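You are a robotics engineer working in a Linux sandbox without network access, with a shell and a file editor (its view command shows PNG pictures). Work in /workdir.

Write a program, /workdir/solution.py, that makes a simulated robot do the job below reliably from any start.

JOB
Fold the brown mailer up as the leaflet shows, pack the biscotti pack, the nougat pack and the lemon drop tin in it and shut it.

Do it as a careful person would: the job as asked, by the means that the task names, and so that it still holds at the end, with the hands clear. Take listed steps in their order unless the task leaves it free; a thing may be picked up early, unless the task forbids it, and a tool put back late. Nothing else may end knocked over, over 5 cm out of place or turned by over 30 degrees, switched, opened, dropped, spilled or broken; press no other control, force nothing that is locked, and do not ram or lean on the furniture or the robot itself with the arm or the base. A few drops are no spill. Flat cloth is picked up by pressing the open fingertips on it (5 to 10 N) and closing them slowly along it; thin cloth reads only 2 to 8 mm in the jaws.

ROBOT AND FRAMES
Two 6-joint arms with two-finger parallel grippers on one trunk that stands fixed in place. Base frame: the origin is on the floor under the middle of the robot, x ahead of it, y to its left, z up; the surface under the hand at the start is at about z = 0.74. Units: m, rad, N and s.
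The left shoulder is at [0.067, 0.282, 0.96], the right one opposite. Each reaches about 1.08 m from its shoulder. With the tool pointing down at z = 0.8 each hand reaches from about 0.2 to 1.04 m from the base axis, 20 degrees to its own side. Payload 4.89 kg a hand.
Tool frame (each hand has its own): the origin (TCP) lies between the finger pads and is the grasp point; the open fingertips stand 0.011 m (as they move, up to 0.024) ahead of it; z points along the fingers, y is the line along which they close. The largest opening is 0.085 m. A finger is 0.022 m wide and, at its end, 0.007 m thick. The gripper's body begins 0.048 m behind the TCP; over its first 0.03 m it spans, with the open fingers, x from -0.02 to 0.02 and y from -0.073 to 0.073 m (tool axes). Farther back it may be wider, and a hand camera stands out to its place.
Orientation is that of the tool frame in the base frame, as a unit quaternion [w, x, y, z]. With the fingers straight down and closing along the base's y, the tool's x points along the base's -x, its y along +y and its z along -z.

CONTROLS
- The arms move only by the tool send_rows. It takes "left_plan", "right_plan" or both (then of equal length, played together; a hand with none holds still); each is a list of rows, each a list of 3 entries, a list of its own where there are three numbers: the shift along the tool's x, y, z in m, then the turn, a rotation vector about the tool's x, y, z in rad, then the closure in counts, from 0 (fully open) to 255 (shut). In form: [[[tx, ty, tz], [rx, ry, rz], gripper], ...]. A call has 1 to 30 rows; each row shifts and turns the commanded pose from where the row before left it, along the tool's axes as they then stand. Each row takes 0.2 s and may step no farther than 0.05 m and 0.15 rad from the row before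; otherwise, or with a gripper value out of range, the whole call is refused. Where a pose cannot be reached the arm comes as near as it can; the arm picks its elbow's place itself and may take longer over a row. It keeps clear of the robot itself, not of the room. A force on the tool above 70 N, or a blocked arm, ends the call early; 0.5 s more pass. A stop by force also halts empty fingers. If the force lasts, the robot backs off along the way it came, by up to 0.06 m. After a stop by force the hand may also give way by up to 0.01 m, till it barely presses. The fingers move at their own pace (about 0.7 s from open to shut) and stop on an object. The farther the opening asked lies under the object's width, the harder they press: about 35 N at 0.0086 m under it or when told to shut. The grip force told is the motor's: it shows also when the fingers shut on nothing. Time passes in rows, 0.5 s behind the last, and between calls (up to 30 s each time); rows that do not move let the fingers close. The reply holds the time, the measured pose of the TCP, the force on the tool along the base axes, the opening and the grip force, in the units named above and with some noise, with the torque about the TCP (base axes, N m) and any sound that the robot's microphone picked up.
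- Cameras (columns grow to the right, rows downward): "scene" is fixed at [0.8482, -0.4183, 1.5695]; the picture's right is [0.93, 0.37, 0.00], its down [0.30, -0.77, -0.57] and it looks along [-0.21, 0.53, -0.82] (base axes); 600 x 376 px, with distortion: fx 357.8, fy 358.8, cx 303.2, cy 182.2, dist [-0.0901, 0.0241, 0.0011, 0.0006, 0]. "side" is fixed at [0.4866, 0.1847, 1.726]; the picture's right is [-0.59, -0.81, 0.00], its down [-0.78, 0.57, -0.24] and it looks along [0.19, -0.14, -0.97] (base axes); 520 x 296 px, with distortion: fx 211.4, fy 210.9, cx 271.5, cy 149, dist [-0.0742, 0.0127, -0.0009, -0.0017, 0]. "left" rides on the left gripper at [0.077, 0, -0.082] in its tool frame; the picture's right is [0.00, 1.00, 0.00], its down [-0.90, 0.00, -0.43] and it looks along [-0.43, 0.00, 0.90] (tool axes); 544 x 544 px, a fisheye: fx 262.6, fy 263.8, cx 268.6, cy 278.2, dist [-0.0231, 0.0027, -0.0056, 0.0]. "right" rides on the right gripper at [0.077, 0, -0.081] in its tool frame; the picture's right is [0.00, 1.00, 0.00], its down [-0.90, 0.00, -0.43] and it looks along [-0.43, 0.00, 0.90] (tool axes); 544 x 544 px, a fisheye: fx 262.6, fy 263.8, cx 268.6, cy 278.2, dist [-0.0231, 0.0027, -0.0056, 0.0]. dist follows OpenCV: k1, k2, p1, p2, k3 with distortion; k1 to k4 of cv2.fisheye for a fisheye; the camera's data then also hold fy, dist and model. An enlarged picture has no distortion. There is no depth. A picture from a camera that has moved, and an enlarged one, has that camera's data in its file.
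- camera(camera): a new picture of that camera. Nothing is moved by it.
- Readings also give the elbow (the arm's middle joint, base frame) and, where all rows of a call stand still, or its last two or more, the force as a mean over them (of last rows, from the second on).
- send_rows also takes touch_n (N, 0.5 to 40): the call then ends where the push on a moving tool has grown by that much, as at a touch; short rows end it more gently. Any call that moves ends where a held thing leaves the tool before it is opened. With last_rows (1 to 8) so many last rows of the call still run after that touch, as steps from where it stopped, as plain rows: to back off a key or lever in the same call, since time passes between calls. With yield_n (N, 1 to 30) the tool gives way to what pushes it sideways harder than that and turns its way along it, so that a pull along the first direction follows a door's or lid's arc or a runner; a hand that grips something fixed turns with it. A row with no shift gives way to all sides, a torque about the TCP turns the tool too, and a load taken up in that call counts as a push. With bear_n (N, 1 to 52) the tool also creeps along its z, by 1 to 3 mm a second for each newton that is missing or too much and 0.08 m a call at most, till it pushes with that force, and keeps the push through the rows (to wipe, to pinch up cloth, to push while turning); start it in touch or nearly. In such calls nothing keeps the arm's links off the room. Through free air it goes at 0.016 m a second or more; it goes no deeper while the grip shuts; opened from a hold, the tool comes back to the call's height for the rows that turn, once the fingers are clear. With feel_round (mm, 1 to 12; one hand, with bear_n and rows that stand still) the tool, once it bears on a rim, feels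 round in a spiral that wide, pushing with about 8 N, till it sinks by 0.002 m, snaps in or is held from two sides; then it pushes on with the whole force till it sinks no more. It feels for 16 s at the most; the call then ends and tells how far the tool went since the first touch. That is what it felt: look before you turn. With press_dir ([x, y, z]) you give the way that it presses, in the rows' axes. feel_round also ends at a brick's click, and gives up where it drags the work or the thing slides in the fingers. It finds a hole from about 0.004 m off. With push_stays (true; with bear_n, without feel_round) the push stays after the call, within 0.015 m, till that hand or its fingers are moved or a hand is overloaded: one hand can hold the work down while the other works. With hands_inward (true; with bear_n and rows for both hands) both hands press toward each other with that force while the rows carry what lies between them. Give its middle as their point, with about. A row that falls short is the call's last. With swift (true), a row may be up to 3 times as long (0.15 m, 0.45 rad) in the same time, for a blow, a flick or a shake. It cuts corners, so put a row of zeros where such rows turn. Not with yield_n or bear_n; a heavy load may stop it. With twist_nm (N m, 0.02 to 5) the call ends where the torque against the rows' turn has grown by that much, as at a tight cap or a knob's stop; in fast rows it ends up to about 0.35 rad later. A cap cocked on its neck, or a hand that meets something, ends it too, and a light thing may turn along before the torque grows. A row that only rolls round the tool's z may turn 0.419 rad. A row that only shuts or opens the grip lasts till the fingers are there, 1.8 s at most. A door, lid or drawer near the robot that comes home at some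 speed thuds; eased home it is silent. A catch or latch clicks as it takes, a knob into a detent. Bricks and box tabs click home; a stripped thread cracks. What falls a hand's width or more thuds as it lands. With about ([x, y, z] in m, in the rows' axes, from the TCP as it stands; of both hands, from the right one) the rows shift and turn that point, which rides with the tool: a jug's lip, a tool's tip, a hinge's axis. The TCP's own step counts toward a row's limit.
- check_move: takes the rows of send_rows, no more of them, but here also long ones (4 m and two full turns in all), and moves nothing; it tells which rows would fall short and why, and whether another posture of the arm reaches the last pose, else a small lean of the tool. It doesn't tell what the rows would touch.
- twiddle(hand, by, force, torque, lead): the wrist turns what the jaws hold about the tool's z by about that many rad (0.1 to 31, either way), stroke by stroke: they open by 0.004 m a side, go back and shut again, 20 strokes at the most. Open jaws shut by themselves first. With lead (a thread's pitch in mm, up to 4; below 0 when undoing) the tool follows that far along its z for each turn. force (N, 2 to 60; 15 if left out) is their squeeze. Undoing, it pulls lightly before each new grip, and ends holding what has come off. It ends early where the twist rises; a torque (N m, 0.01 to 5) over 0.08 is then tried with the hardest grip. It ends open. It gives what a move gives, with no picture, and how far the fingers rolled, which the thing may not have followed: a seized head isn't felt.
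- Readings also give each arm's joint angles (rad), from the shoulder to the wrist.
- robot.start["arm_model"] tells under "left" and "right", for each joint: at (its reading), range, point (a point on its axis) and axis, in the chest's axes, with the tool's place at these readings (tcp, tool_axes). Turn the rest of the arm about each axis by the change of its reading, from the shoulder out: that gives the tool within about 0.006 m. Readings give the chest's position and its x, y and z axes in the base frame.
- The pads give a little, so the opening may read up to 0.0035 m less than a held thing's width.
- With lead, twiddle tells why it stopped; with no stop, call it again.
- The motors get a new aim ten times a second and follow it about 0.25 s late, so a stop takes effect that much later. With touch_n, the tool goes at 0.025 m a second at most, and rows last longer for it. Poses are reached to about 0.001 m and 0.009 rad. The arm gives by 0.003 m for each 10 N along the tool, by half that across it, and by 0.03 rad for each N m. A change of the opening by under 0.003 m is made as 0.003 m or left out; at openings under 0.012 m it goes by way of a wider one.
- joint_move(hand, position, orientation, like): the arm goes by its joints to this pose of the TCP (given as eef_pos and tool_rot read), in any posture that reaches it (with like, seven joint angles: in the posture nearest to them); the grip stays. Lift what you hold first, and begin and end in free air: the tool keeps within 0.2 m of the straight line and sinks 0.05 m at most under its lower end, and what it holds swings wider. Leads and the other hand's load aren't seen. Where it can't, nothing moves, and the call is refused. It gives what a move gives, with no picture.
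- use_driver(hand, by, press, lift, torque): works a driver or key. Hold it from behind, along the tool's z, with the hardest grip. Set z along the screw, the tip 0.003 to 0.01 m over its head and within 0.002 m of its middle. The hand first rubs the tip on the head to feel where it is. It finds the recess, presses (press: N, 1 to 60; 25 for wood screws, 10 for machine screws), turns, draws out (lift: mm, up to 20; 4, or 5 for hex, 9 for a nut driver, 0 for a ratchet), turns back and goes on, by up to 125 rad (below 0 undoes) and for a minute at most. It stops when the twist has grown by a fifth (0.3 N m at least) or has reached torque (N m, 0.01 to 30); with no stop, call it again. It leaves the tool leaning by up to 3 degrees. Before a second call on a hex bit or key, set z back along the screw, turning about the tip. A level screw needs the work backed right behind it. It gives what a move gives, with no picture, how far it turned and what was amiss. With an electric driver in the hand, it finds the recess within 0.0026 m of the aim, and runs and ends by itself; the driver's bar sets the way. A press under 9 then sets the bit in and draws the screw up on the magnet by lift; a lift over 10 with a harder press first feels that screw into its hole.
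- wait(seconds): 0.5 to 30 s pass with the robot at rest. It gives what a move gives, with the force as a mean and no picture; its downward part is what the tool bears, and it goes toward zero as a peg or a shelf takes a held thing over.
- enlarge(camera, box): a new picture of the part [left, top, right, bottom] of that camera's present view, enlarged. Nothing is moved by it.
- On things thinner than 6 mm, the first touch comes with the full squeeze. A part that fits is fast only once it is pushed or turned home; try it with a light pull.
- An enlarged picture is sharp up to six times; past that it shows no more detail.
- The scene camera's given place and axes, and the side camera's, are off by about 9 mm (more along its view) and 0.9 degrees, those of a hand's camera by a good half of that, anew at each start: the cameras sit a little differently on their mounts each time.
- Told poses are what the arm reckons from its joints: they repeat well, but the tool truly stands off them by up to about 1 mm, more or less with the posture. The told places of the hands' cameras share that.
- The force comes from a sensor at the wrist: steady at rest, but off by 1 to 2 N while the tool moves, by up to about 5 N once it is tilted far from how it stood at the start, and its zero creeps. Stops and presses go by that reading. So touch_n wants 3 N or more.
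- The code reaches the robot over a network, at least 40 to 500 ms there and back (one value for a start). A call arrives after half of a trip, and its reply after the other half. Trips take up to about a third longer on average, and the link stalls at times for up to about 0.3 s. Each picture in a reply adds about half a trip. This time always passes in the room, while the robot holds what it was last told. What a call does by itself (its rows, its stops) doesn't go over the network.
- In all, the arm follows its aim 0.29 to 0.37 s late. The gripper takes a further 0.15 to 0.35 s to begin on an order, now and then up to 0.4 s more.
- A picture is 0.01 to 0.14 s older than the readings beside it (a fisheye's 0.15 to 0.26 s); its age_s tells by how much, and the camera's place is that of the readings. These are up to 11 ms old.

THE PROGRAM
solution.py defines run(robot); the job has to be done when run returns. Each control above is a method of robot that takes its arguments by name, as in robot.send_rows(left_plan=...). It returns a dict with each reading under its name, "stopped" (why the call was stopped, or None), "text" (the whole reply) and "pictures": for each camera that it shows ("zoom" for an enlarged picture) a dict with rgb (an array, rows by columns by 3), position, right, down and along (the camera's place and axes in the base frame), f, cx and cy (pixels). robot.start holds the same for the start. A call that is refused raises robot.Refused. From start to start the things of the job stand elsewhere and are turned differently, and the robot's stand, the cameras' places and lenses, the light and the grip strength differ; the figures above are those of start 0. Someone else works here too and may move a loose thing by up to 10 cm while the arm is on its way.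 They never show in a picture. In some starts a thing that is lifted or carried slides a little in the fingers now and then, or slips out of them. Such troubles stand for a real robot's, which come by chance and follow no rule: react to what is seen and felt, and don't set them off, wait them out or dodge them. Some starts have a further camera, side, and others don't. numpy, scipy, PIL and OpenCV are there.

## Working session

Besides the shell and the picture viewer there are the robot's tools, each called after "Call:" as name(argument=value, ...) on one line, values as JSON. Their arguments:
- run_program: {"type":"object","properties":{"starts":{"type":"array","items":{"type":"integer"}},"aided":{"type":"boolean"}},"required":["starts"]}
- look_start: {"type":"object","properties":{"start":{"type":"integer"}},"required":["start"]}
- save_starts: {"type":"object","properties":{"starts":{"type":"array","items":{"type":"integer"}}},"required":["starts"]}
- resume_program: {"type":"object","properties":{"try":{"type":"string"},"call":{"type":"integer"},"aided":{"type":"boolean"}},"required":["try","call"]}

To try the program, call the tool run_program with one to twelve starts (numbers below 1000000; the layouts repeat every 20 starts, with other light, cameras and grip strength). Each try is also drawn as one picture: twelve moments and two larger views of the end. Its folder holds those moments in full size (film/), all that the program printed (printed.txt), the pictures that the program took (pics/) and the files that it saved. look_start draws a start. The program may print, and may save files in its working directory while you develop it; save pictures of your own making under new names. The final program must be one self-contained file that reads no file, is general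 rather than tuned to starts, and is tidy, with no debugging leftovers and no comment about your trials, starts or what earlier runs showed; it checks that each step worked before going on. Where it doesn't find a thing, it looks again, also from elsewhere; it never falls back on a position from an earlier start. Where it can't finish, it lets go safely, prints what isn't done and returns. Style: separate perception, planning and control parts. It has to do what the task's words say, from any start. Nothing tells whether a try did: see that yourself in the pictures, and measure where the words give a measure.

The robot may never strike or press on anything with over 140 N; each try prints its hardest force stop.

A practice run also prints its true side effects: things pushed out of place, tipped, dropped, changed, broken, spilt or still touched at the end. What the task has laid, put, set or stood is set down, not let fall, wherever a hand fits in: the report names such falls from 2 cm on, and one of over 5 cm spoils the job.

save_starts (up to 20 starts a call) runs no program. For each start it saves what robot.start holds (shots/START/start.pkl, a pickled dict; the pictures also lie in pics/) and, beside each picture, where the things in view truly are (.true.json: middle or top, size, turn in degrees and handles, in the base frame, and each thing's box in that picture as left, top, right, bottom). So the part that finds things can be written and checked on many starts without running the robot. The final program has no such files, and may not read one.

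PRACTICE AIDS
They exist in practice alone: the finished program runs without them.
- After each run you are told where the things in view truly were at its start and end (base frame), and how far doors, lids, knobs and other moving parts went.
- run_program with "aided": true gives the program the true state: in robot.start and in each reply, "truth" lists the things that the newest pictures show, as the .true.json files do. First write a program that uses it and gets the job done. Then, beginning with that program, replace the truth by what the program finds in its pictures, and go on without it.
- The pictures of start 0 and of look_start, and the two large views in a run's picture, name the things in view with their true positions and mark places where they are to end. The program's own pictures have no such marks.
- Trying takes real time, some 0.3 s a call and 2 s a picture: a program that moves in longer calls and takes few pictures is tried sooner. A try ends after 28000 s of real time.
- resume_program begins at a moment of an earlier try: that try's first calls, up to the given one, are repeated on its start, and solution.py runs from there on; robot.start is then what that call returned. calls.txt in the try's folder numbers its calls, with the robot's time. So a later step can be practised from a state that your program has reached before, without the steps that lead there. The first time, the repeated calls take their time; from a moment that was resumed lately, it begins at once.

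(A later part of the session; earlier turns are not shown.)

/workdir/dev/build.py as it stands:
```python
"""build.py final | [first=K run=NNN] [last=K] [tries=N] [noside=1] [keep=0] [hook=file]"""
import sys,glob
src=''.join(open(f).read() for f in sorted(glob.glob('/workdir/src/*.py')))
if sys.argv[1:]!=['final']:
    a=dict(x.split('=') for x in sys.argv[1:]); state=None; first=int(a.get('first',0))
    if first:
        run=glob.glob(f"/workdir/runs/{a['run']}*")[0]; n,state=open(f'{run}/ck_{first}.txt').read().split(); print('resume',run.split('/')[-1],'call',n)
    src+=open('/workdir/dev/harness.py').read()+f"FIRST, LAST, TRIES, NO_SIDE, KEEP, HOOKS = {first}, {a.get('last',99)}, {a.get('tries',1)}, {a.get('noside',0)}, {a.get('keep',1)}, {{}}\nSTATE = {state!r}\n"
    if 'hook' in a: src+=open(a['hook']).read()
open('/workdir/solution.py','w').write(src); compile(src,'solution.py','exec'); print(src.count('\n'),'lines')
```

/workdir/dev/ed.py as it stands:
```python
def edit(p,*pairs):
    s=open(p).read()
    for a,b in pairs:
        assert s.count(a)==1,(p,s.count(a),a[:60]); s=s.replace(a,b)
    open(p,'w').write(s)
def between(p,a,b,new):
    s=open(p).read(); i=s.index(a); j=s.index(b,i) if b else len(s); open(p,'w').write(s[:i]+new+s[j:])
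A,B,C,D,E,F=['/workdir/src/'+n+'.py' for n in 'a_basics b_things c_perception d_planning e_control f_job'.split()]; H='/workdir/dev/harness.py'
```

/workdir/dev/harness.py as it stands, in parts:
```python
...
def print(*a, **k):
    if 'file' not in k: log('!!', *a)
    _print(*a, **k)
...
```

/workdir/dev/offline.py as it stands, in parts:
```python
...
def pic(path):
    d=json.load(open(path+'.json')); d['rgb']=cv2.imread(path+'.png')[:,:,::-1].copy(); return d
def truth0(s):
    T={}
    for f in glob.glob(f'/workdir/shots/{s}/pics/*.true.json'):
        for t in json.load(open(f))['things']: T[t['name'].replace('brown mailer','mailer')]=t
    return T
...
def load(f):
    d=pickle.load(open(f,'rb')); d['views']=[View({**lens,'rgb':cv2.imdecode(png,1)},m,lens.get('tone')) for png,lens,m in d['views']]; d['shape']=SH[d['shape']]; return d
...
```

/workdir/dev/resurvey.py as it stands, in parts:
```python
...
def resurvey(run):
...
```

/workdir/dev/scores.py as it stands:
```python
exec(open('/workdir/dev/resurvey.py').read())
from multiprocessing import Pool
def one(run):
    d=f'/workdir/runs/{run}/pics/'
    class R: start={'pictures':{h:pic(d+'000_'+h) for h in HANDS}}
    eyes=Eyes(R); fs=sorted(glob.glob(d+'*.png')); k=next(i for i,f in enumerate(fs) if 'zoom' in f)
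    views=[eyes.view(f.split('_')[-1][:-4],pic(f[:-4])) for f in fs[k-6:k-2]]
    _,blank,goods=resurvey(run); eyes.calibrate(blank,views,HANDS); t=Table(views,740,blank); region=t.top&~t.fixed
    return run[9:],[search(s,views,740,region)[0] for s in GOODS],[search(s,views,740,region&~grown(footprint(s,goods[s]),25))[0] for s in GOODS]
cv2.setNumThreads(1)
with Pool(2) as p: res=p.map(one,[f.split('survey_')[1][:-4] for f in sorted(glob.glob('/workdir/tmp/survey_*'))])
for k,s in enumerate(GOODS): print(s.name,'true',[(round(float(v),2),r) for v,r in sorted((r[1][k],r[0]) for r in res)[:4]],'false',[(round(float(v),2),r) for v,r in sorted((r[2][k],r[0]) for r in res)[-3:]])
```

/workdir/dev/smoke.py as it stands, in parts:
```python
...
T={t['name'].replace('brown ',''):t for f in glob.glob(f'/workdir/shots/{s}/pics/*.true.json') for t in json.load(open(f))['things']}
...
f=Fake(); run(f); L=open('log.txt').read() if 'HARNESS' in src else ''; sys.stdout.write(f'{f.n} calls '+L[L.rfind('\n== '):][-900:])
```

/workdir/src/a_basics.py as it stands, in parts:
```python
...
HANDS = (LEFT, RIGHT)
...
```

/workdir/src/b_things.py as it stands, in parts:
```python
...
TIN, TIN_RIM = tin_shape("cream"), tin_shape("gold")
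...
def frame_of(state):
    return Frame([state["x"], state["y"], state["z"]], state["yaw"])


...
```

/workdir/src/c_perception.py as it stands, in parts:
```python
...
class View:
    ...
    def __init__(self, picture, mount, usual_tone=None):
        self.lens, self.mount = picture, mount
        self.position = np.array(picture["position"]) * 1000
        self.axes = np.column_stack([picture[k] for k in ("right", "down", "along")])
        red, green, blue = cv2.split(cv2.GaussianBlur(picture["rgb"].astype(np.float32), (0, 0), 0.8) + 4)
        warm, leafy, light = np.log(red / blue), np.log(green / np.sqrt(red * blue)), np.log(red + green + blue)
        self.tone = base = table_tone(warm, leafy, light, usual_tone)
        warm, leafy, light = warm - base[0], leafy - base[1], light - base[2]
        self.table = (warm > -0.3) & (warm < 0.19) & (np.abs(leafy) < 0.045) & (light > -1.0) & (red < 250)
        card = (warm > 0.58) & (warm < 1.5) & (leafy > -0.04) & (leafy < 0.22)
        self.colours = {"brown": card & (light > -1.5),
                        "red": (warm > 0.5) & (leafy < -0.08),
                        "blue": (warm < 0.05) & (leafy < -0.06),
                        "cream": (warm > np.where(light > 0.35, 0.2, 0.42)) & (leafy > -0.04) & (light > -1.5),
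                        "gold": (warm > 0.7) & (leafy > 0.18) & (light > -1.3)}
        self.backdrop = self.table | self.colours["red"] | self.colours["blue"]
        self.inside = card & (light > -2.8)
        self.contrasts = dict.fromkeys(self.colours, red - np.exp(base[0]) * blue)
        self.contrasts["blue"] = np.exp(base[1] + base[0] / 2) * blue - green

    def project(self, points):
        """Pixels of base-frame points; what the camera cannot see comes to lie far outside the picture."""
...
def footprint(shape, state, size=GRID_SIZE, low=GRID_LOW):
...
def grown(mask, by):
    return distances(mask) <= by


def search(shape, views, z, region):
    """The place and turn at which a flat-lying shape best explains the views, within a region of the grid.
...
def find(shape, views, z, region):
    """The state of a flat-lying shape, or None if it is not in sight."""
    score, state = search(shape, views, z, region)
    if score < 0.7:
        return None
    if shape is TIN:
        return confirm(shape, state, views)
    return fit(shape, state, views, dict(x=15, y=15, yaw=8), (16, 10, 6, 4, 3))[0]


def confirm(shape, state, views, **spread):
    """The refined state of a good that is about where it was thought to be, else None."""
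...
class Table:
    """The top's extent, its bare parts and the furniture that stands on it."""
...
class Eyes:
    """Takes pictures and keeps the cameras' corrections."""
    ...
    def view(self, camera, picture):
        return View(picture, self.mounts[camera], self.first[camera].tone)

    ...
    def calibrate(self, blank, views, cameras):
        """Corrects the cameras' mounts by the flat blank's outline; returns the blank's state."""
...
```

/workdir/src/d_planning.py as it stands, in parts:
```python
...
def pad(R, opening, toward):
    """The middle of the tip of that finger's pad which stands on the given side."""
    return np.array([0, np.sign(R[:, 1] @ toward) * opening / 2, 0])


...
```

```bash
cd /workdir && sed -n 1,360p src/f_job.py
```

```text
# ======================================================================================================
# The job
# ======================================================================================================

TABLE_HEIGHT = 740.0
LOW, HIGH = 140.0, 275.0


class Job:
    """Each step can start over from hands that are clear of the work."""

    def __init__(self, robot):
        self.arms, self.eyes = Arms(robot), Eyes(robot)
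        self.faults = (Trouble, robot.Refused, ValueError, cv2.error)
        self.z, self.table, self.workplace = TABLE_HEIGHT, None, None
        self.mailer, self.goods, self.packed, self.first_seat = None, {}, [], np.nan

    def plan(self):
        """The steps in their order, each with the folds that it works on."""
        walls, lid = ("lid", "front", "back"), ("lid", "left wing", "right wing")
        side = {hand: (*walls, hand + " outer", hand + " top", hand + " inner") for hand in HANDS}
        return [("find the mailer and the goods", self.survey, ()),
                ("bring the blank to the workplace", self.calibrate_fixed, ()),
                ("fold the front wall up", self.fold_front, ("front",)),
                ("fold the back wall up", self.fold_back, walls),
                *[(f"fold the {hand} ears in", partial(self.fold_ears, hand), walls) for hand in (RIGHT, LEFT)],
                *[(f"roll and lock the {hand} wall", partial(self.fold_side, hand), side[hand]) for hand in (RIGHT, LEFT)],
                ("lean the lid back", self.open_lid, ("lid",)),
                *[(f"pack the {shape.name}", partial(self.pack, shape), ("lid",)) for shape in GOODS],
                *[(f"fold the {hand} wing in", partial(self.fold_wing, hand), lid) for hand in HANDS],
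                ("fold the tuck flap", self.fold_tuck, (*lid, "tuck")),
                ("shut the lid", self.shut_lid, (*lid, "tuck"))]

    def attempt(self, what, step, folds, tries=8):
        for _ in range(tries):
            try:
                if self.workplace:
                    self.set_up()
                step()
                return True
            except self.faults as fault:
                print(f"While trying to {what}: {fault}.")
            with suppress(*self.faults):
                self.let_go()
                if self.workplace:
                    self.look(*folds)
        return False

    def let_go(self):
        """Puts down or releases what the hands hold and takes them clear of the work."""
        arms = self.arms
        arms.holds = {hand: arms.holds[hand] if arms.carried(hand) else None for hand in HANDS}
        for hand in sorted(HANDS, key=arms.gripping):
            arms.resync(hand)
            if arms.carried(hand):
                self.put_aside(hand, arms.carried(hand))
            elif arms.gripping(hand) or arms.aim[hand].tip()[2] < self.z + 190:
                with suppress(Trouble):
                    if arms.gripping(hand):
                        arms.grip(hand, 50 if arms.opening(hand) < 2 * CARD else OPEN)
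                    arms.go(hand, arms.aim[hand].backed(70), step=15)
                    arms.resync(hand)
        if self.workplace:
            self.stand_aside()

    def stand_aside(self):
        self.arms.travel({hand: aside(self.box, hand, 200, OPEN) for hand in HANDS}, self.ceiling())

    def set_up(self):
        """Clears the workplace and brings the mailer there, again whenever someone has moved things."""
        for _ in range(16):
            flat, zone = self.angle("front") < 45, self.zone()
            in_the_way = [shape for shape in GOODS if np.any(zone & footprint(shape, self.goods[shape]))]
            if in_the_way and self.angle("left outer") < 80:
                self.let_go()
                self.put_aside(self.pick(in_the_way[0]), in_the_way[0])
            elif self.box.near(self.place(), *((15, 4) if flat else (30, 8))):
                return
            elif flat:
                self.slide_blank()
            else:
                self.carry_mailer()
        raise Trouble("the mailer does not get to the workplace")

    # ---- looking ----

    @property
    def box(self):
        return frame_of(self.mailer)

    def angle(self, name):
        return self.mailer.get(name, 0.0)

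    def place(self):
        return self.workplace if self.angle("front") < 45 else folding_place(self.workplace)

    def zone(self):
        return zone_of_work(blank_path(self.table, self.box, self.place()))

    def ceiling(self):
        """The height at which the fingertips pass over everything."""
        return self.z + (HIGH if self.angle("back") > 5 else LOW)

    def in_tray(self, state):
        return self.angle("left outer") > 80 and np.all(np.abs(self.box.local(frame_of(state).origin)[:2]) < (HALF_X, HALF_Y))

    def look(self, *angles):
        """Updates the mailer's place, the named fold angles and the place of any good that has been moved."""
        views = self.eyes.plain() + self.eyes.enlarged(self.box.point([0, 40, 50]), 250)
        self.mailer = follow(MAILER, self.mailer, views, angles)
        for shape, state in self.goods.items():
            own, bare = shares(shape, state, views)
            if shape not in self.packed and shape.name not in self.arms.holds.values() and bare > own + 300:
                self.goods[shape] = self.seek(shape, views) or state

    def look_around(self, point):
        views = []
        for outward in (90, -60):
            self.arms.travel({hand: lookout(hand, point, outward) for hand in HANDS}, self.z + HIGH)
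            views += self.eyes.plain()
        return views

    def look_inside(self, hand):
        above = self.box.pose([SIDE[hand] * -50, -5, 150], axes(-Z, SIDE[hand] * X), 60)
        self.arms.travel({hand: above, other(hand): aside(self.box, other(hand), HIGH)}, self.ceiling())
        self.look()
        return self.eyes.plain([hand])

    def approach(self, goals, *angles):
        """Takes the hands to poses that depend on the mailer's place, which a look from there has to confirm."""
        box = self.box
        self.arms.travel(goals(box), self.ceiling())
        self.look(*angles)
        require(self.box.near(box, 10, 4), "the mailer has been moved")
        return self.box

    def survey(self):
        def blank_in(views):
            return find(MAILER, views, self.z, grown(table_top(views, self.z)[1], 60))

        views = self.eyes.plain()
        blank = blank_in(views)
        for ahead in (450, 650):
            if blank is None:
                views += self.look_around([ahead, 0, self.z])
                blank = blank_in(views)
        require(blank, "the mailer is not in sight")
        middle = frame_of(blank).point(45 * Y)
        spot = bare_spot(Table(views, self.z, blank), middle - 200 * Y)
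        self.arms.travel({RIGHT: Frame(spot, 0).pose(25 * Z, axes(-Z, -X))}, self.z + HIGH)
        self.z = self.arms.feel(RIGHT, 55)
        views = self.look_around(middle * [1, 0.5, 0] + self.z * Z)
        blank = blank_in(views)
        require(blank, "the mailer is not in sight")
        self.mailer = self.eyes.calibrate(blank, views, HANDS)
        self.calibrate_fixed()
        self.table = Table(views, self.z, self.mailer)
        for shape in GOODS:
            self.locate(shape, views)
        self.table = Table(views, self.z, self.mailer, self.goods)
        self.workplace = choose_workplace(self.table, self.z)

    def calibrate_fixed(self):
        views = self.eyes.plain() + self.eyes.enlarged(self.box.point(45 * Y), 260)
        self.mailer = self.eyes.calibrate(self.mailer, views, self.eyes.fixed)

    def seek(self, shape, views):
        """A good's state on the table or in the tray, if the views show it."""
        state = find(shape, views, self.z, self.table.top & ~self.table.fixed)
        if state and self.in_tray(state):
            return confirm(shape, {**state, "z": self.z + SPOTS[shape][2]}, views, z=10)
        return state

    def locate(self, shape, views):
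        """Finds a good where it was, else anywhere in view, else from other places."""
        state = shape in self.goods and confirm(shape, self.goods[shape], views) or self.seek(shape, views)
        if not state and self.angle("left outer") > 80:
            state = self.seek(shape, self.look_inside(RIGHT))
        for side in (0, 150, -100):
            state = state or self.seek(shape, self.look_around([520, side, self.z]))
        require(state, f"the {shape.name} is not in sight")
        self.goods[shape] = state
        return frame_of(state)

    # ---- handling the goods ----

    def pick(self, shape):
        """Grips a good from above and lifts it a little; returns the hand."""
        arms = self.arms
        for _ in range(6):
            state = self.goods[shape]
            place, inside = frame_of(state), self.in_tray(state)
            hand = LEFT if place.origin[1] > self.box.origin[1] else RIGHT
            if inside:
                grip = grasp(hand, shape, Frame(place.origin, self.box.yaw) if shape is TIN else place, 12)
            else:
                others = [footprint(s, self.goods[s]) for s in GOODS if s is not shape]
                grip = free_grasp(hand, shape, state, distance_to(np.any(others + [self.table.fixed], axis=0)))
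            arms.travel({hand: grip.shifted(75 * Z), other(hand): aside(self.box, other(hand), HIGH)}, self.ceiling())
            if not self.locate(shape, self.eyes.plain([hand])).near(place, 3, 4, shape.period):
                continue
            arms.travel({hand: grip.shifted(30 * Z)}, self.ceiling())
            free = arms.shift(hand, -30 * Z, touch_n=4)
            own, bare = shares(shape, self.goods[shape], self.eyes.plain([hand]))
            if free and bare < 0.2 * own:
                arms.clasp(hand, shape.name, shape.width)
                self.first_seat = self.seat(hand, shape)
                arms.shift(hand, 16 * Z, step=8)
                return hand
            arms.shift(hand, 70 * Z)
        raise Trouble(f"the {shape.name} cannot be gripped")

    def seat(self, hand, shape):
        """How far toward the camera a held good is seen to sit in the fingers; NaN if that cannot be seen."""
        now = self.arms.aim[hand]
        sole = now.p - grasp(hand, shape, Frame(0 * Z, 0)).p
        seen = confirm(shape, state_of(Frame(sole, heading(now.R[:, 0]))), self.eyes.plain([hand]), z=4)
        return (frame_of(seen).origin - sole) @ now.R[:, 0] if seen else np.nan

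    def placing(self, hand, shape, place):
        """The pose that puts a held good at a place, allowing for how far it has slid in the fingers."""
        goal, slid = grasp(hand, shape, place), self.seat(hand, shape) - self.first_seat
        return goal.shifted(-slid * goal.R[:, 0] if abs(slid) > 1.5 else 0).opened(self.arms.aim[hand].opening)

    def set_down(self, hand, shape, place):
        """Lowers a held good until it rests and lets go of it."""
        arms, pose = self.arms, self.placing(hand, shape, place)
        arms.arrive({hand: [pose.shifted((arms.aim[hand].p - pose.p) * Z), pose.shifted(14 * Z)]}, step=14)
        for _ in range(3):
            if arms.go(hand, pose.shifted(-Z), touch_n=4):
                break
        arms.grip(hand, shape.width + 6)
        self.goods[shape] = state_of(place)
        arms.shift(hand, 75 * Z, step=20)

    def put_aside(self, hand, shape):
        arms, place = self.arms, parking_place(self.table, self.zone(), shape, self.goods)
        above = grasp(hand, shape, place).opened(arms.aim[hand].opening).shifted(32 * Z)
        arms.travel({hand: above}, self.z + 37 if self.angle("front") < 45 else self.ceiling())
        self.set_down(hand, shape, place)
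        self.locate(shape, self.eyes.plain([hand]))

    def lay_in(self, shape):
        """Lays a good at its spot, where it leaves the wings and the tuck flap room along the walls."""
        def spot():
            return Frame(self.box.point(SPOTS[shape]), self.box.yaw)

        arms, hand = self.arms, self.pick(shape)
        s, over = SIDE[hand], (78 - SPOTS[shape][2]) * Z
        if not self.in_tray(self.goods[shape]):
            beside = grasp(hand, shape, spot()).shifted(over + (s * 235 - SPOTS[shape][0]) * self.box.R[:, 0])
            in_the_clear = s * self.box.local(arms.aim[hand].p)[0] > 200
            arms.travel({hand: beside.opened(arms.aim[hand].opening)}, self.z + 37 if in_the_clear else self.ceiling())
            self.look()
        arms.travel({hand: self.placing(hand, shape, spot()).shifted(over)}, self.z + 83)
        self.look()
        self.set_down(hand, shape, spot())
        views = self.look_inside(hand)
        self.goods[shape] = confirm(shape, state_of(spot()), views) or self.seek(shape, views) or state_of(spot())

    def pack(self, shape):
        for _ in range(3):
            self.lay_in(shape)
            if np.all(extent(shape, self.goods[shape], self.box) < (86, 44)):
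                break
        require(self.in_tray(self.goods[shape]), f"the {shape.name} is not in the mailer")
        self.packed.append(shape)

    # ---- moving the mailer ----

    def slide_blank(self):
        """Takes the flat blank lightly between two pads that rest on the table and leads it toward the workplace."""
        arms, box = self.arms, self.box
        span, frames = first_stroke(self.table, blank_path(self.table, box, self.workplace))
        require(len(frames) > 1, "the hands find no hold on the blank")
        arms.travel(between_pads(box, span, 70, 6), self.ceiling())
        self.look()
        if not self.box.near(box, 4, 1.5):
            return
        box = self.box
        arms.arrive(between_pads(box, span, 7, 6), step=20)
        idle = arms.force(LEFT) - arms.force(RIGHT)
        ground = {hand: arms.feel(hand, 14) - self.z - 0.7 for hand in HANDS}
        require(abs(ground[LEFT] - ground[RIGHT]) < 3.5, "a finger stands on the blank")

        def lead(*stages):
            pairs = [between_pads(frame, span, height, play) for frame, height, play in stages]
            arms.move({hand: [pair[hand].shifted(ground[hand] * Z) for pair in pairs] for hand in HANDS})

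        lead((box, 0, 4), (box, 0, 2))
        for play in np.arange(0.5, -4.1, -0.75):
            lead((box, 0, play), (box, 0, play))
            if (arms.force(LEFT) - arms.force(RIGHT) - idle) @ box.R @ span[1] / 2 > 6:
                break
        lead(*[(frame, 0, play) for frame in frames[1:] + frames[-1:]], (frames[-1], 0, 5), (frames[-1], 20, 5), (frames[-1], 90, 5))
        self.mailer.update(state_of(frames[-1]))
        self.stand_aside()
        self.look()

    def carry_mailer(self):
        """Draws the mailer to the workplace by its front wall."""
        self.let_go()
        self.take_front(RIGHT, 25, 0)
        self.arms.go(RIGHT, carried(self.arms.aim[RIGHT], self.box, self.place()), step=10)
        self.mailer.update(state_of(self.place()))
        self.let_go()
        self.look("front")

    # ---- front and back wall ----

    def hold_base(self, hand, newton):
        self.arms.arrive({hand: on_base(self.box, hand, 20)})
        self.arms.go(hand, on_base(self.box, hand, CARD + 1), step=8)
        self.arms.bear(hand, -Z, newton)

    def leave_base(self, hand):
        self.arms.ease(hand)
        self.arms.travel({hand: aside(self.box, hand, 200)}, self.z + LOW)

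    def prise_front(self):
        """Lifts the front wall's end off the table by the friction of a pad that presses on its edge."""
        arms, box = self.arms, self.box
        arms.arrive({RIGHT: [at_front_edge(box, 70), at_front_edge(box, 7)]})
        require(arms.feel(RIGHT, 14) < self.z + 2, "the finger stands on the front wall")
        arms.shift(RIGHT, box.R @ (7 * Y), step=2.5)
        arms.bear(RIGHT, box.R @ Y, 15)
        stages = (0, 10, 22, 35, 48)
        for a, b in zip(stages, stages[1:]):
            arms.bear(RIGHT, box.R @ -PRISED.along((a + b) / 2), 15, box.R @ (PRISED.at(b, WALL) - PRISED.at(a, WALL)), 3)
        arms.ease(RIGHT, box.R @ PRISED.along(48))
        self.mailer["front"] = 15
        self.look("front")

    def raise_front(self):
        """While the left hand holds the base down, the right one gets under the front wall and pinches it."""
        arms = self.arms
        box = self.approach(lambda box: {LEFT: on_base(box, LEFT, 60), RIGHT: at_front_edge(box, 60)}, "front")
        self.hold_base(LEFT, 38)
        self.look("front")
        require(self.box.near(box, 6, 3), "the mailer has been moved")
        for _ in range(3):
            if self.angle("front") < 11:
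                self.prise_front()
        require(self.angle("front") >= 11, "the front wall does not come up")
        box = self.box
        ramp = [cradle(box, PRISED, WALL, deg, 58, X, 36, 14) for deg in (19, 30, 40, 50, 58)]
        arms.arrive({RIGHT: [ramp[0].shifted(box.R @ [0, -25, up]) for up in (50, 0)]})
        arms.go(RIGHT, ramp, step=6)
        arms.go(RIGHT, front_grip(box, RIGHT, 58).opened(36), step=3)
        arms.pinch(RIGHT, "front wall")
        self.mailer["front"] = 58
        self.leave_base(LEFT)

    def fold_front(self):
        """The crease springs back by about half, so it is bent well past square and held there."""
        if self.angle("front") < 45:
            self.raise_front()
        self.take_front(RIGHT, 25, 0)
```

```bash
cd /workdir && sed -n 360,700p src/f_job.py; cat dev/resurvey.py
```

```text
        self.take_front(RIGHT, 25, 0)
        arms, box = self.arms, self.box
        arms.go(RIGHT, [front_grip(box, RIGHT, deg, radius=38) for deg in steps(self.angle("front"), 142, 7)])
        arms.wait(10)
        arms.go(RIGHT, [front_grip(box, RIGHT, deg, radius=38) for deg in steps(142, 90, 7)])
        self.mailer["front"] = 90
        self.look()

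    def take_front(self, hand, x=50, lean=18):
        """Pinches the front wall and holds it upright."""
        arms = self.arms
        if "front wall" not in arms.holds.values():
            self.mailer["front"] = min(self.angle("front"), 83)
        if arms.holds[hand] != "front wall":
            grip = lambda box, deg: front_grip(box, hand, deg, x, lean)
            box = self.approach(lambda box: {hand: grip(box, self.angle("front")).opened(40).backed(60)}, "front", "back")
            arms.go(hand, grip(box, self.angle("front")).opened(40), step=15)
            arms.pinch(hand, "front wall")
            arms.go(hand, [grip(box, deg) for deg in steps(self.angle("front"), 90, 4)])
            self.mailer["front"] = 90

    def lower(self, hand, pose):
        """Sets the hoisted mailer down by touch; returns False if it lands early, having slid in the fingers."""
        self.arms.go(hand, pose.shifted(30 * Z), step=12)
        self.arms.go(hand, pose, step=2, touch_n=8)
        return self.arms.aim[hand].near(pose, 4, 3) and self.arms.go(hand, pose)

    def raise_back(self):
        """The right hand hoists the blank so that a left finger gets under the lid and raises it with the back wall."""
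        arms = self.arms
        self.take_front(RIGHT, 25, 0)
        box, down = self.box, arms.aim[RIGHT]
        half, up = (down.shifted(box.R @ by) for by in ([0, 5, 55], [0, 19, 110]))
        beside = under_lid(box, 7.5).shifted(box.R @ (-40 * X))
        arms.move({RIGHT: [half, up], LEFT: beside.shifted(70 * Z)}, step=20)
        arms.arrive({LEFT: beside})
        arms.go(LEFT, under_lid(box, 7.5), step=10)
        arms.go(RIGHT, half, step=15)
        self.lower(RIGHT, down)
        arms.withdraw(RIGHT, 30, 60)
        arms.arrive({RIGHT: on_base(box, RIGHT, 110)})
        self.hold_base(RIGHT, 30)
        self.mailer.update(front=82, back=8)
        self.look("back")
        require(self.box.near(box, 12, 5) and self.angle("back") > 3, "the lid does not rest on the finger")
        box = self.box
        arms.go(LEFT, [under_lid(box, deg) for deg in steps(7.5, 90, 5)])
        self.mailer["back"] = 45
        arms.shift(LEFT, box.R @ (41 * Y), step=15)
        arms.pinch(LEFT, "lid")
        self.leave_base(RIGHT)

    def fold_back(self):
        """Bends the back wall past square; where the robot's body cuts the swing short, it is held the longer."""
        def swing(*angles):
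            return [swung(self.box, BACK, upright, deg) for deg in angles]

        if self.angle("back") < 35:
            self.raise_back()
        else:
            self.take_lid()
        arms = self.arms
        upright = arms.aim[LEFT].shifted(1.5 * Z)
        most = next((deg for deg in range(53, 41, -2) if arms.reaches(LEFT, swing(*steps(0, deg + 2, 6)))), 41)
        arms.go(LEFT, swing(0, *steps(0, most, 6), *[most] * ((53 - most) // 2), *steps(most, -15, 6)))
        arms.withdraw(LEFT, 50, 70)
        self.mailer["back"] = 64
        self.look("front", "back", "lid")
        require(self.angle("back") > 52, "the back wall does not stay up")

    # ---- ears and side walls ----

    def push_flap(self, hand, behind, to, seconds):
        """Folds a small flap with the shut fingertips; `behind` gives their pose for its angle and a stand-off."""
        arms = self.arms
        start, end = behind(0, 19), behind(80, 24)
        arms.arrive({hand: [start.backed(90).shifted(40 * Z), start.backed(45)]})
        arms.go(hand, start, step=25)
        arms.go(hand, [behind(deg, CARD / 2) for deg in steps(0, to, 10)])
        arms.wait(seconds)
        arms.go(hand, [behind(deg, CARD / 2) for deg in steps(to, 80, 13)] + [end, end.backed(75)])

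    def fold_ears(self, hand):
        self.take_front(other(hand))
        if self.arms.holds[hand]:
            self.arms.withdraw(hand)
        for name, wall in (("back", BACK), ("front", FRONT)):
            ear = f"{hand} {name} ear"
            if self.angle(ear) <= 40:
                self.look("back")
                self.push_flap(hand, lambda deg, off: behind_ear(self.box, hand, wall, self.angle(name), deg, off), 148, 6)
                self.mailer[ear] = 85
        ears = f"{hand} back ear", f"{hand} front ear"
        self.look("back", *ears)
        require(min(map(self.angle, ears)) > 40, "an ear does not stay folded")

    def take_lid(self):
        """The left hand pinches the lid and holds the back wall upright."""
        arms = self.arms
        grip = lambda box: lid_grip(box, LEFT, self.angle("back"), self.angle("lid")).opened(OPEN)
        box = self.approach(lambda box: {LEFT: grip(box).backed(70)}, "back")
        arms.go(LEFT, grip(box), step=15)
        arms.pinch(LEFT, "lid")
        way = np.linspace([self.angle("back"), self.angle("lid")], [90, 0], 10)
        arms.go(LEFT, [lid_grip(box, LEFT, *stage) for stage in way] + [lid_grip(box, LEFT, 90, 0).shifted(-Z)])
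        self.mailer.update(back=90, lid=0)

    def take_wall(self, hand):
        """Clamps a finished side wall from above."""
        if self.arms.holds[hand] != "side wall":
            box = self.approach(lambda box: {hand: straddle(box, hand, 80, 90, 30, 45)}, "lid")
            self.arms.go(hand, straddle(box, hand, 80, 33, 30, 45), step=12)
            self.arms.go(hand, straddle(box, hand, 94.7, 33, SHUT, 45).opened(30))
            self.arms.pinch(hand, "side wall", 9)

    def reach_under_side(self, hand):
        """The other hand hoists the tray so that a finger gets under the flap; returns whether its hold is still good."""
        arms, box, holder, side = self.arms, self.box, other(hand), side_crease(hand)
        under, down = cradle(box, side, 121.3, 11.5, 45, -Y, 40, 25), arms.aim[holder]
        beside = under.shifted(box.R @ (45 * side.out))
        arms.travel({hand: beside.shifted(70 * Z)}, self.z + LOW)
        arms.go(holder, down.shifted(46 * Z), step=15)
        arms.arrive({hand: beside})
        arms.go(hand, under, step=10)
        held_fast = self.lower(holder, down)
        arms.go(hand, side_grip(box, hand, 13, 45).opened(40), step=5)
        return held_fast

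    def raise_side(self, hand):
        """Pinches the side flap and swings it up."""
        def slope(deg):
            return np.interp(deg, [13, 92], [45, 95])

        arms, box, start, held_fast = self.arms, self.box, self.angle(hand + " outer"), True
        if start < 20:
            start, held_fast = 13, self.reach_under_side(hand)
        else:
            grip = side_grip(box, hand, start, max(45, start)).opened(70)
            arms.travel({hand: grip.backed(65)}, self.z + LOW)
            arms.go(hand, grip, step=15)
        arms.pinch(hand, "side flap")
        arms.go(hand, [side_grip(box, hand, deg, slope(deg)) for deg in steps(start, 92, 5)]
                + [side_grip(box, hand, deg, deg + 3) for deg in steps(92, 62, 7)])
        arms.withdraw(hand, 50, 60)
        self.mailer.update({hand + " outer": 46, hand + " top": 0, hand + " inner": 3})
        self.look(hand + " outer")
        require(held_fast, "the mailer has slid in the fingers")

    def curled(self, hand):
        return self.angle(hand + " top") + self.angle(hand + " inner") > 50

    def roll_side(self, hand):
        """The open hand stands the outer wall up, rolls the inner wall over the ears and clamps the two."""
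        arms = self.arms
        path = [straddle(self.box, hand, *stage) for stage in (STAND_UP_AGAIN if self.curled(hand) else STAND_UP)]
        arms.arrive({hand: path[:2]})
        arms.go(hand, path[2:], step=10)
        self.mailer.update({hand + name: 54 for name in (" outer", " top", " inner")})
        for stage in ROLL_IN:
            arms.go(hand, straddle(self.box, hand, *stage), step=4)
        arms.pinch(hand, "side wall", 9)

    def press_wall(self, hand, x):
        """Bears on a clamped wall's top and eases the clamp so that it settles; returns whether the push lasted."""
        arms, box, helper = self.arms, self.box, other(hand)
        arms.arrive({helper: on_wall_top(box, hand, x, 72)})
        arms.go(helper, on_wall_top(box, hand, x, 62), step=3)
        sunk = arms.aim[helper].p[2] - 10
        for newton in (15, 25, 35, 45, 52):
            if (arms.clicks < 2 or newton < 40) and arms.aim[helper].p[2] > sunk:
                arms.bear(helper, -Z, newton, rows=6)
        arms.grip(hand, 13)
        lasted = arms.force(helper)[2] > 20 and arms.measured(helper).p[2] > sunk
        arms.pinch(hand, "side wall", 9)
        arms.ease(helper)
        return lasted

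    def lock_side(self, hand):
        """The other hand presses the wall's top down until the tabs click into the base."""
        arms, box, helper = self.arms, self.box, other(hand)
        away, near = (on_wall_top(box, hand, x, z).shifted(box.R @ [0, y, 0]) for x, y, z in ((-36, -20, 132), (54, -5, 92)))
        arms.withdraw(helper, 40, 90)
        arms.go(helper, arms.aim[helper].shifted(box.R @ [0, -70, 10]).opened(SHUT))
        arms.go(helper, [away, near], step=25)
        x = 94.0
        for _ in range(4):
            lasted = self.press_wall(hand, x)
            if lasted and arms.clicks >= 2:
                break
            x += -1.5 if lasted else 1.0
        arms.go(helper, away)
        require(arms.clicks >= 2, "the tabs do not click home")

    def fold_side(self, hand):
        if self.angle(hand + " outer") < 80:
            self.hold_for_side(hand)
            if not self.curled(hand):
                self.raise_side(hand)
            self.arms.clicks = 0
            self.roll_side(hand)
            self.lock_side(hand)
        self.mailer.update({hand + name: 90 for name in (" outer", " top", " inner", " front ear", " back ear")}, front=89, back=89)

    def hold_for_side(self, hand):
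        """The other hand holds the tray so that the back wall stands upright."""
        if hand == RIGHT:
            self.take_front(RIGHT, 25, 0)
            self.take_lid()
            self.arms.withdraw(RIGHT)
        else:
            self.take_wall(RIGHT)
        self.look("front", hand + " outer")

    # ---- the lid ----

    def take_top(self, hand):
        """Pinches the lid's far end from above, or the tuck flap once that is folded."""
        arms, tuck = self.arms, self.angle("tuck")
        if arms.holds[hand] != "lid":
            grip = lambda box: top_grip(box, hand, self.angle("lid"), tuck if tuck > 15 else None).opened(50)
            box = self.approach(lambda box: {hand: grip(box).backed(85)}, "lid")
            arms.go(hand, grip(box), step=20)
            arms.pinch(hand, "lid")

    def open_lid(self):
        """Bends the lid back, so that it leaves room for the hand above the tray."""
        arms = self.arms
        self.take_wall(LEFT)
        self.take_top(RIGHT)
        arms.go(RIGHT, [top_grip(self.box, RIGHT, deg) for deg in steps(self.angle("lid"), -42, 6)])
        arms.wait(4)
        arms.go(RIGHT, [top_grip(self.box, RIGHT, deg) for deg in steps(-42, -20, 6)])
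        arms.withdraw(RIGHT, 40, 100)
        arms.withdraw(LEFT, 30, 90)
        arms.travel({hand: aside(self.box, hand, HIGH) for hand in HANDS}, self.ceiling())
        self.mailer["lid"] = -19
        self.look("lid")
        require(self.angle("lid") < -10, "the lid does not stay back")

    def fold_wing(self, hand):
        arms, wing = self.arms, hand + " wing"
        if arms.holds[hand]:
            arms.withdraw(hand, 40, 100)
        arms.travel({hand: aside(self.box, hand, HIGH)}, self.ceiling())
        self.take_top(other(hand))
        self.push_flap(hand, lambda deg, off: behind_wing(self.box, hand, self.angle("lid"), deg, off), 152, 7)
        self.mailer[wing] = 89
        self.look(wing)
        require(self.angle(wing) > 70, "the wing does not stay folded")

    def hold_rim(self):
        arms, box = self.arms, self.box
        arms.arrive({RIGHT: [on_rim(box, 190, 150), on_rim(box, 135, 75), on_rim(box, 99.6, 68)]})
        arms.go(RIGHT, on_rim(box, 99.6, 61.5), step=3)
        arms.bear(RIGHT, -Z, 18)

    def fold_tuck(self):
        """Swings the flap past square while the lid leans back, which keeps the forearm off the table."""
        arms = self.arms
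        self.take_top(LEFT)
        self.hold_rim()
        box, lid, tuck = self.box, self.angle("lid"), self.angle("tuck")
        arms.grip(LEFT, 20)
        arms.go(LEFT, top_grip(box, LEFT, lid, tuck).opened(20), step=15)
        arms.pinch(LEFT, "tuck flap")
        arms.go(LEFT, [top_grip(box, LEFT, np.interp(deg, [tuck, 112], [lid, -36]), deg) for deg in steps(tuck, 112, 7)])
        arms.wait(6)
        arms.go(LEFT, [top_grip(box, LEFT, np.interp(deg, [68, 112], [lid, -36]), deg) for deg in steps(112, 68, 7)])
        arms.withdraw(LEFT, 40, 60)
        self.mailer["tuck"] = 64
        self.look("lid", "tuck")
        require(self.angle("tuck") > 50, "the tuck flap does not stay folded")

    def tuck_in(self):
        """One finger drives the lid while the other steers the tuck flap in behind the front wall."""
        arms, box, lid, tuck = self.arms, self.box, self.angle("lid"), self.angle("tuck")
        behind, halfway = on_lid(box, lid - 10, -22, OPEN), max(42, lid)
        arms.travel({LEFT: behind.backed(60)}, self.z + 220)
        arms.go(LEFT, behind, step=15)
        arms.go(LEFT, [on_lid(box, deg, np.interp(deg, [-20, 42], [-22, -18]), OPEN) for deg in steps(lid - 10, halfway, 5)])
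        require(np.linalg.norm(arms.force(LEFT)) < 15, "a wing catches on a wall")
        arms.go(LEFT, [astride(box, halfway, tuck - 6, w) for w in steps(OPEN, astride(box, halfway, tuck - 6).opening, 4)])
        arms.go(LEFT, [astride(box, halfway, deg) for deg in steps(tuck - 6, 114, 9)])
        arms.go(LEFT, [astride(box, deg, 114) for deg in steps(halfway, 67, 3)])
        narrow = arms.aim[LEFT].opening
        arms.go(LEFT, [on_lid(box, 67 + k / 2, 42 - 5 * k, narrow) for k in range(1, 9)])
        arms.go(LEFT, [on_lid(box, 72, 0, w) for w in steps(narrow, 46, 4)])

    def shut_lid(self):
        """Presses the lid home, lets go of it and feels just above it whether it has come up again."""
        arms, box = self.arms, self.box
        if arms.force(RIGHT)[2] < 8:
            self.hold_rim()
        if self.angle("lid") < 66:
            self.tuck_in()
        else:
            arms.travel({LEFT: on_lid(box, 58, 0, 46)}, self.z + 220)
        for deg in (78, 84, 88, 90, 92, 94):
            if np.linalg.norm(arms.force(LEFT)) < 25:
                arms.go(LEFT, on_lid(box, deg, 0, 46), step=3)
        arms.wait(8)
        just_above = on_lid(box, 87, 0, 46)
        arms.go(LEFT, just_above.shifted(80 * Z), step=10)
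        idle, push = (arms.force_at(LEFT, just_above.shifted(up * Z))[2] for up in (45, 0))
        arms.shift(LEFT, 110 * Z, step=15)
        arms.ease(RIGHT)
        self.mailer.update(lid=90, tuck=90)
        require(push - idle < 1.3, "the lid does not stay shut")
        self.stand_aside()
        self.look("tuck")
        require(self.angle("tuck") > 75, "the tuck flap is not behind the front wall")


def run(robot):
    job = Job(robot)
    plan = job.plan()
    for k, step in enumerate(plan):
        if not job.attempt(*step):
            print("Not done: " + "; ".join(what for what, _, _ in plan[k:]) + ".")
            return
    print("The mailer is folded, packed and shut.")
"""resurvey(run) : the table, blank, goods and workplace from a try's own survey pictures (cached)"""
import os
exec(open('/workdir/dev/offline.py').read())
def resurvey(run):
    cache=f'/workdir/tmp/survey_{run}.pkl'
    if not os.path.exists(cache):
        d=f'/workdir/runs/{run}/pics/'
        class R: start={'pictures':{h:pic(d+'000_'+h) for h in HANDS}}
        eyes=Eyes(R); fs=sorted(glob.glob(d+'*.png')); k=next(i for i,f in enumerate(fs) if 'zoom' in f)
        views=[eyes.view(f.split('_')[-1][:-4],pic(f[:-4])) for f in fs[k-6:k-2]]
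        blank=eyes.calibrate(find(MAILER,views,740,grown(table_top(views,740)[1],60)),views,HANDS); t=Table(views,740,blank)
        goods={s:find(s,views,740,t.top&~t.fixed) for s in GOODS}; missing=[s.name for s in goods if not goods[s]]; goods={s:g for s,g in goods.items() if g}; t=Table(views,740,blank,goods)
        pickle.dump((t.bare,t.top,t.fixed,blank,{s.name:g for s,g in goods.items()}),open(cache,'wb'))
    t=Table.__new__(Table); t.bare,t.top,t.fixed,blank,goods=pickle.load(open(cache,'rb')); t.to_fixed,t.to_edge=distance_to(t.fixed),distance_to(~t.top)
    return t,blank,{SH[n]:g for n,g in goods.items()}
def chart(t,frames,extra=()):
    im=np.zeros((*GRID_SIZE,3),np.uint8); im[t.top]=(90,90,90); im[t.bare]=(160,110,70); im[t.fixed]=(255,255,255)
    for f,c in frames: cv2.drawContours(im,cv2.findContours(footprint(MAILER,state_of(f)),cv2.RETR_EXTERNAL,cv2.CHAIN_APPROX_NONE)[0],-1,c,1)
    for s,g in extra: im[footprint(s,g)>0]=(0,0,255)
    return np.ascontiguousarray(im[::-1,::-1][:,50:400])
```

```bash
cd /workdir && cat > dev/falsepk.py <<'EOF'
exec(open('/workdir/dev/resurvey.py').read())
import sys
tiles=[]
for key in sys.argv[1:]:
    run=[f.split('survey_')[1][:-4] for f in sorted(glob.glob(f'/workdir/tmp/survey_*start{key}.pkl'))][0]
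    d=f'/workdir/runs/{run}/pics/'
    class R: start={'pictures':{h:pic(d+'000_'+h) for h in HANDS}}
    eyes=Eyes(R); fs=sorted(glob.glob(d+'*.png')); k=next(i for i,f in enumerate(fs) if 'zoom' in f)
    views=[eyes.view(f.split('_')[-1][:-4],pic(f[:-4])) for f in fs[k-6:k-2]]
    _,blank,goods=resurvey(run); eyes.calibrate(blank,views,HANDS); t=Table(views,740,blank); region=t.top&~t.fixed
    sc,st=search(TIN,views,740,region&~grown(footprint(TIN,goods[TIN]),25))
    print(run,'true',round(float(search(TIN,views,740,region)[0]),2),{k:round(float(v)) for k,v in goods[TIN].items()},'false',round(float(sc),2),st,'confirm',confirm(TIN,st,views))
    row=[]
    for s in (st,goods[TIN]):
      for v in views:
        u,w=v.project(frame_of(s).origin+21*Z).astype(int); im=np.pad(v.lens['rgb'],((60,60),(60,60),(0,0)))
        u,w=np.clip([u,w],0,543); row.append(cv2.resize(im[w+20:w+100,u+20:u+100],(160,160),interpolation=cv2.INTER_NEAREST))
    tiles.append(np.hstack(row))
cv2.imwrite('/workdir/tmp/a.png',np.vstack(tiles)[...,::-1])
EOF
python3 dev/falsepk.py 230 209 1012
```

```text
065_start230 true 1.28 {'x': 678, 'y': -286, 'z': 740, 'yaw': 0} false 0.78 {'x': np.float64(496.0), 'y': np.float64(-664.0), 'z': 740, 'yaw': 0.0} confirm None
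062_start209 true 1.41 {'x': 659, 'y': -326, 'z': 740, 'yaw': 0} false 0.88 {'x': np.float64(496.0), 'y': np.float64(-720.0), 'z': 740, 'yaw': 0.0} confirm None
067_start1012 true 1.43 {'x': 714, 'y': -56, 'z': 740, 'yaw': 0} false 1.0 {'x': np.float64(532.0), 'y': np.float64(736.0), 'z': 740, 'yaw': 0.0} confirm None
```

View /workdir/tmp/a.png

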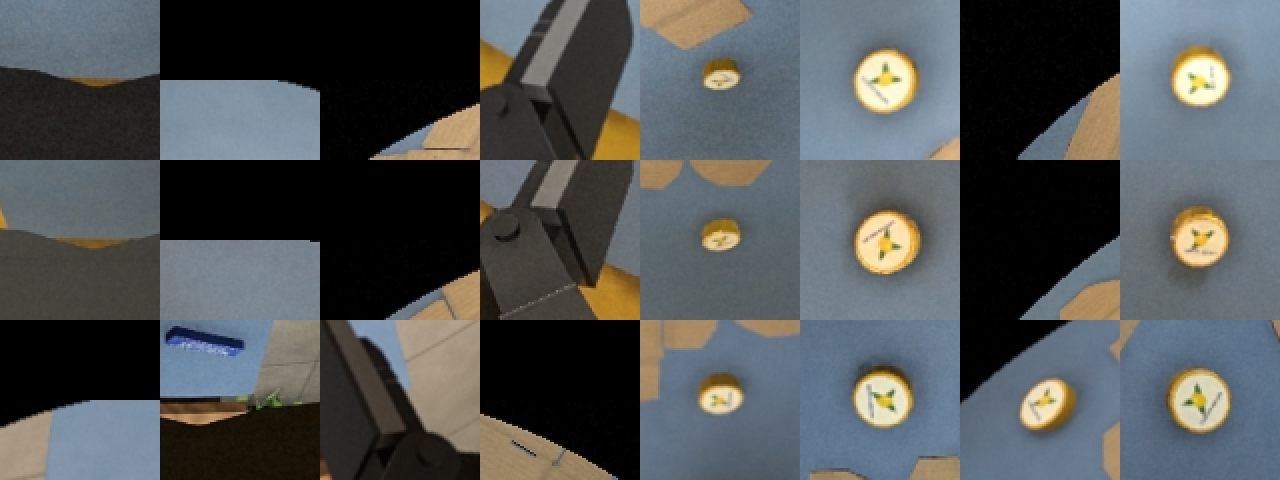

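```bash
cd /workdir && python3 - <<'EOF'
exec(open('dev/ed.py').read())
edit(C,('''    if shape is TIN:
        return confirm(shape, state, views)
''','''    if shape is TIN:
        return confirm(shape, state, views) or find(shape, views, z, region & ~grown(footprint(shape, state), 8))
'''),
('''        self.table = (warm > -0.3) & (warm < 0.19) & (np.abs(leafy) < 0.045) & (light > -1.0) & (red < 250)
''','''        glare = red >= 250
        self.table = (warm > -0.3) & (warm < 0.19) & (np.abs(leafy) < 0.045) & (light > -1.0) & ~glare
'''),
('''"cream": (warm > np.where(light > 0.35, 0.2, 0.42)) & (leafy > -0.04) & (light > -1.5),''',
 '''"cream": (glare | (warm > np.where(light > 0.35, 0.2, 0.42))) & (leafy > -0.04) & (light > -1.5),'''))
EOF
time python3 dev/scores.py; time python3 dev/colours.py
```

```text
biscotti pack true [(1.21, '1008'), (1.21, '209'), (1.21, '208'), (1.22, '1011')] false [(0.22, '226'), (0.22, '233'), (0.22, '233')]
nougat pack true [(0.85, '206'), (1.06, '1018'), (1.09, '205'), (1.11, '219')] false [(0.37, '1002'), (0.37, '1001'), (0.37, '222')]
lemon drop tin true [(0.89, '1001'), (0.89, '233'), (0.9, '233'), (0.94, '213')] false [(0.86, '230'), (0.88, '209'), (1.0, '1012')]
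[]
brown left [(0.96, 313), (0.96, 356), (0.96, 11), (0.97, 218), (0.97, 308)]
brown right [(0.96, 333), (0.97, 353), (0.98, 213), (0.98, 341), (0.98, 216)]
brown scene [(0.98, 311), (0.99, 219), (1.0, 308), (1.0, 18), (1.0, 216)]
brown side [(0.98, 348), (0.99, 329), (0.99, 336), (0.99, 356), (0.99, 309)]
score [(1.15, 312), (1.17, 205), (1.18, 212), (1.19, 325), (1.19, 332)]
spot [(29.58, 353), (30.36, 200), (31.96, 205), (31.96, 340), (33.6, 304)]
table left [(0.98, 5), (0.98, 313), (0.98, 352), (0.99, 351), (0.99, 211)]
table right [(0.98, 359), (0.98, 332), (0.99, 353), (0.99, 219), (0.99, 335)]
real	1m5.461s
user	2m0.653s
sys	0m7.904s

real	2m26.225s
user	4m30.262s
sys	0m6.516s
```

```bash
cd /workdir && cat > /tmp/t.py <<'EOF'
exec(open('/workdir/dev/resurvey.py').read())
from multiprocessing import Pool
ref={int(f.split('start')[1][:-4])%20:f.split('survey_')[1][:-4] for f in sorted(glob.glob('/workdir/tmp/survey_*'))}
def one(s):
    class R: start=pickle.load(open(f'/workdir/shots/{s}/start.pkl','rb'))
    e=Eyes(R); views=[e.first[h] for h in HANDS]; T=truth0(s); t0=resurvey(ref[s%20])[0]
    p=np.array(T[TIN.name]['centre'])*1000
    seen=any(np.hypot(*(v.project(p)-272))<235 and v.project(p)[1]<290 for v in views)
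    return (round(float(search(TIN,views,740,t0.top&~t0.fixed)[0]),2) if seen else 9,s)
cv2.setNumThreads(1)
with Pool(2) as p: res=p.map(one,sorted(int(f.split('/')[-2]) for f in glob.glob('/workdir/shots/*/start.pkl')))
print(sorted(res)[:10],[r for r in res if r[1]==309])
EOF
python3 /tmp/t.py; python3 dev/build.py final && python3 dev/smoke.py 12 0 | tail -5; python3 -m pyflakes solution.py 2>&1 | head
```

```text
[(0.65, 200), (0.71, 216), (0.76, 205), (0.77, 214), (0.79, 215), (0.81, 207), (0.82, 300), (0.83, 217), (0.84, 6), (0.85, 349)] [(0.97, 309)]
1759 lines
The mailer is folded, packed and shut.
349 calls 
python3.13: No module named pyflakes
```

```bash
cd /workdir && rm -rf bak/src_073 && cp -r src bak/src_073 && cp solution.py bak/solution_073.py; df -h /workdir | tail -1
```

```text
/dev/vda        252G  8.2G   73G  11% /
```

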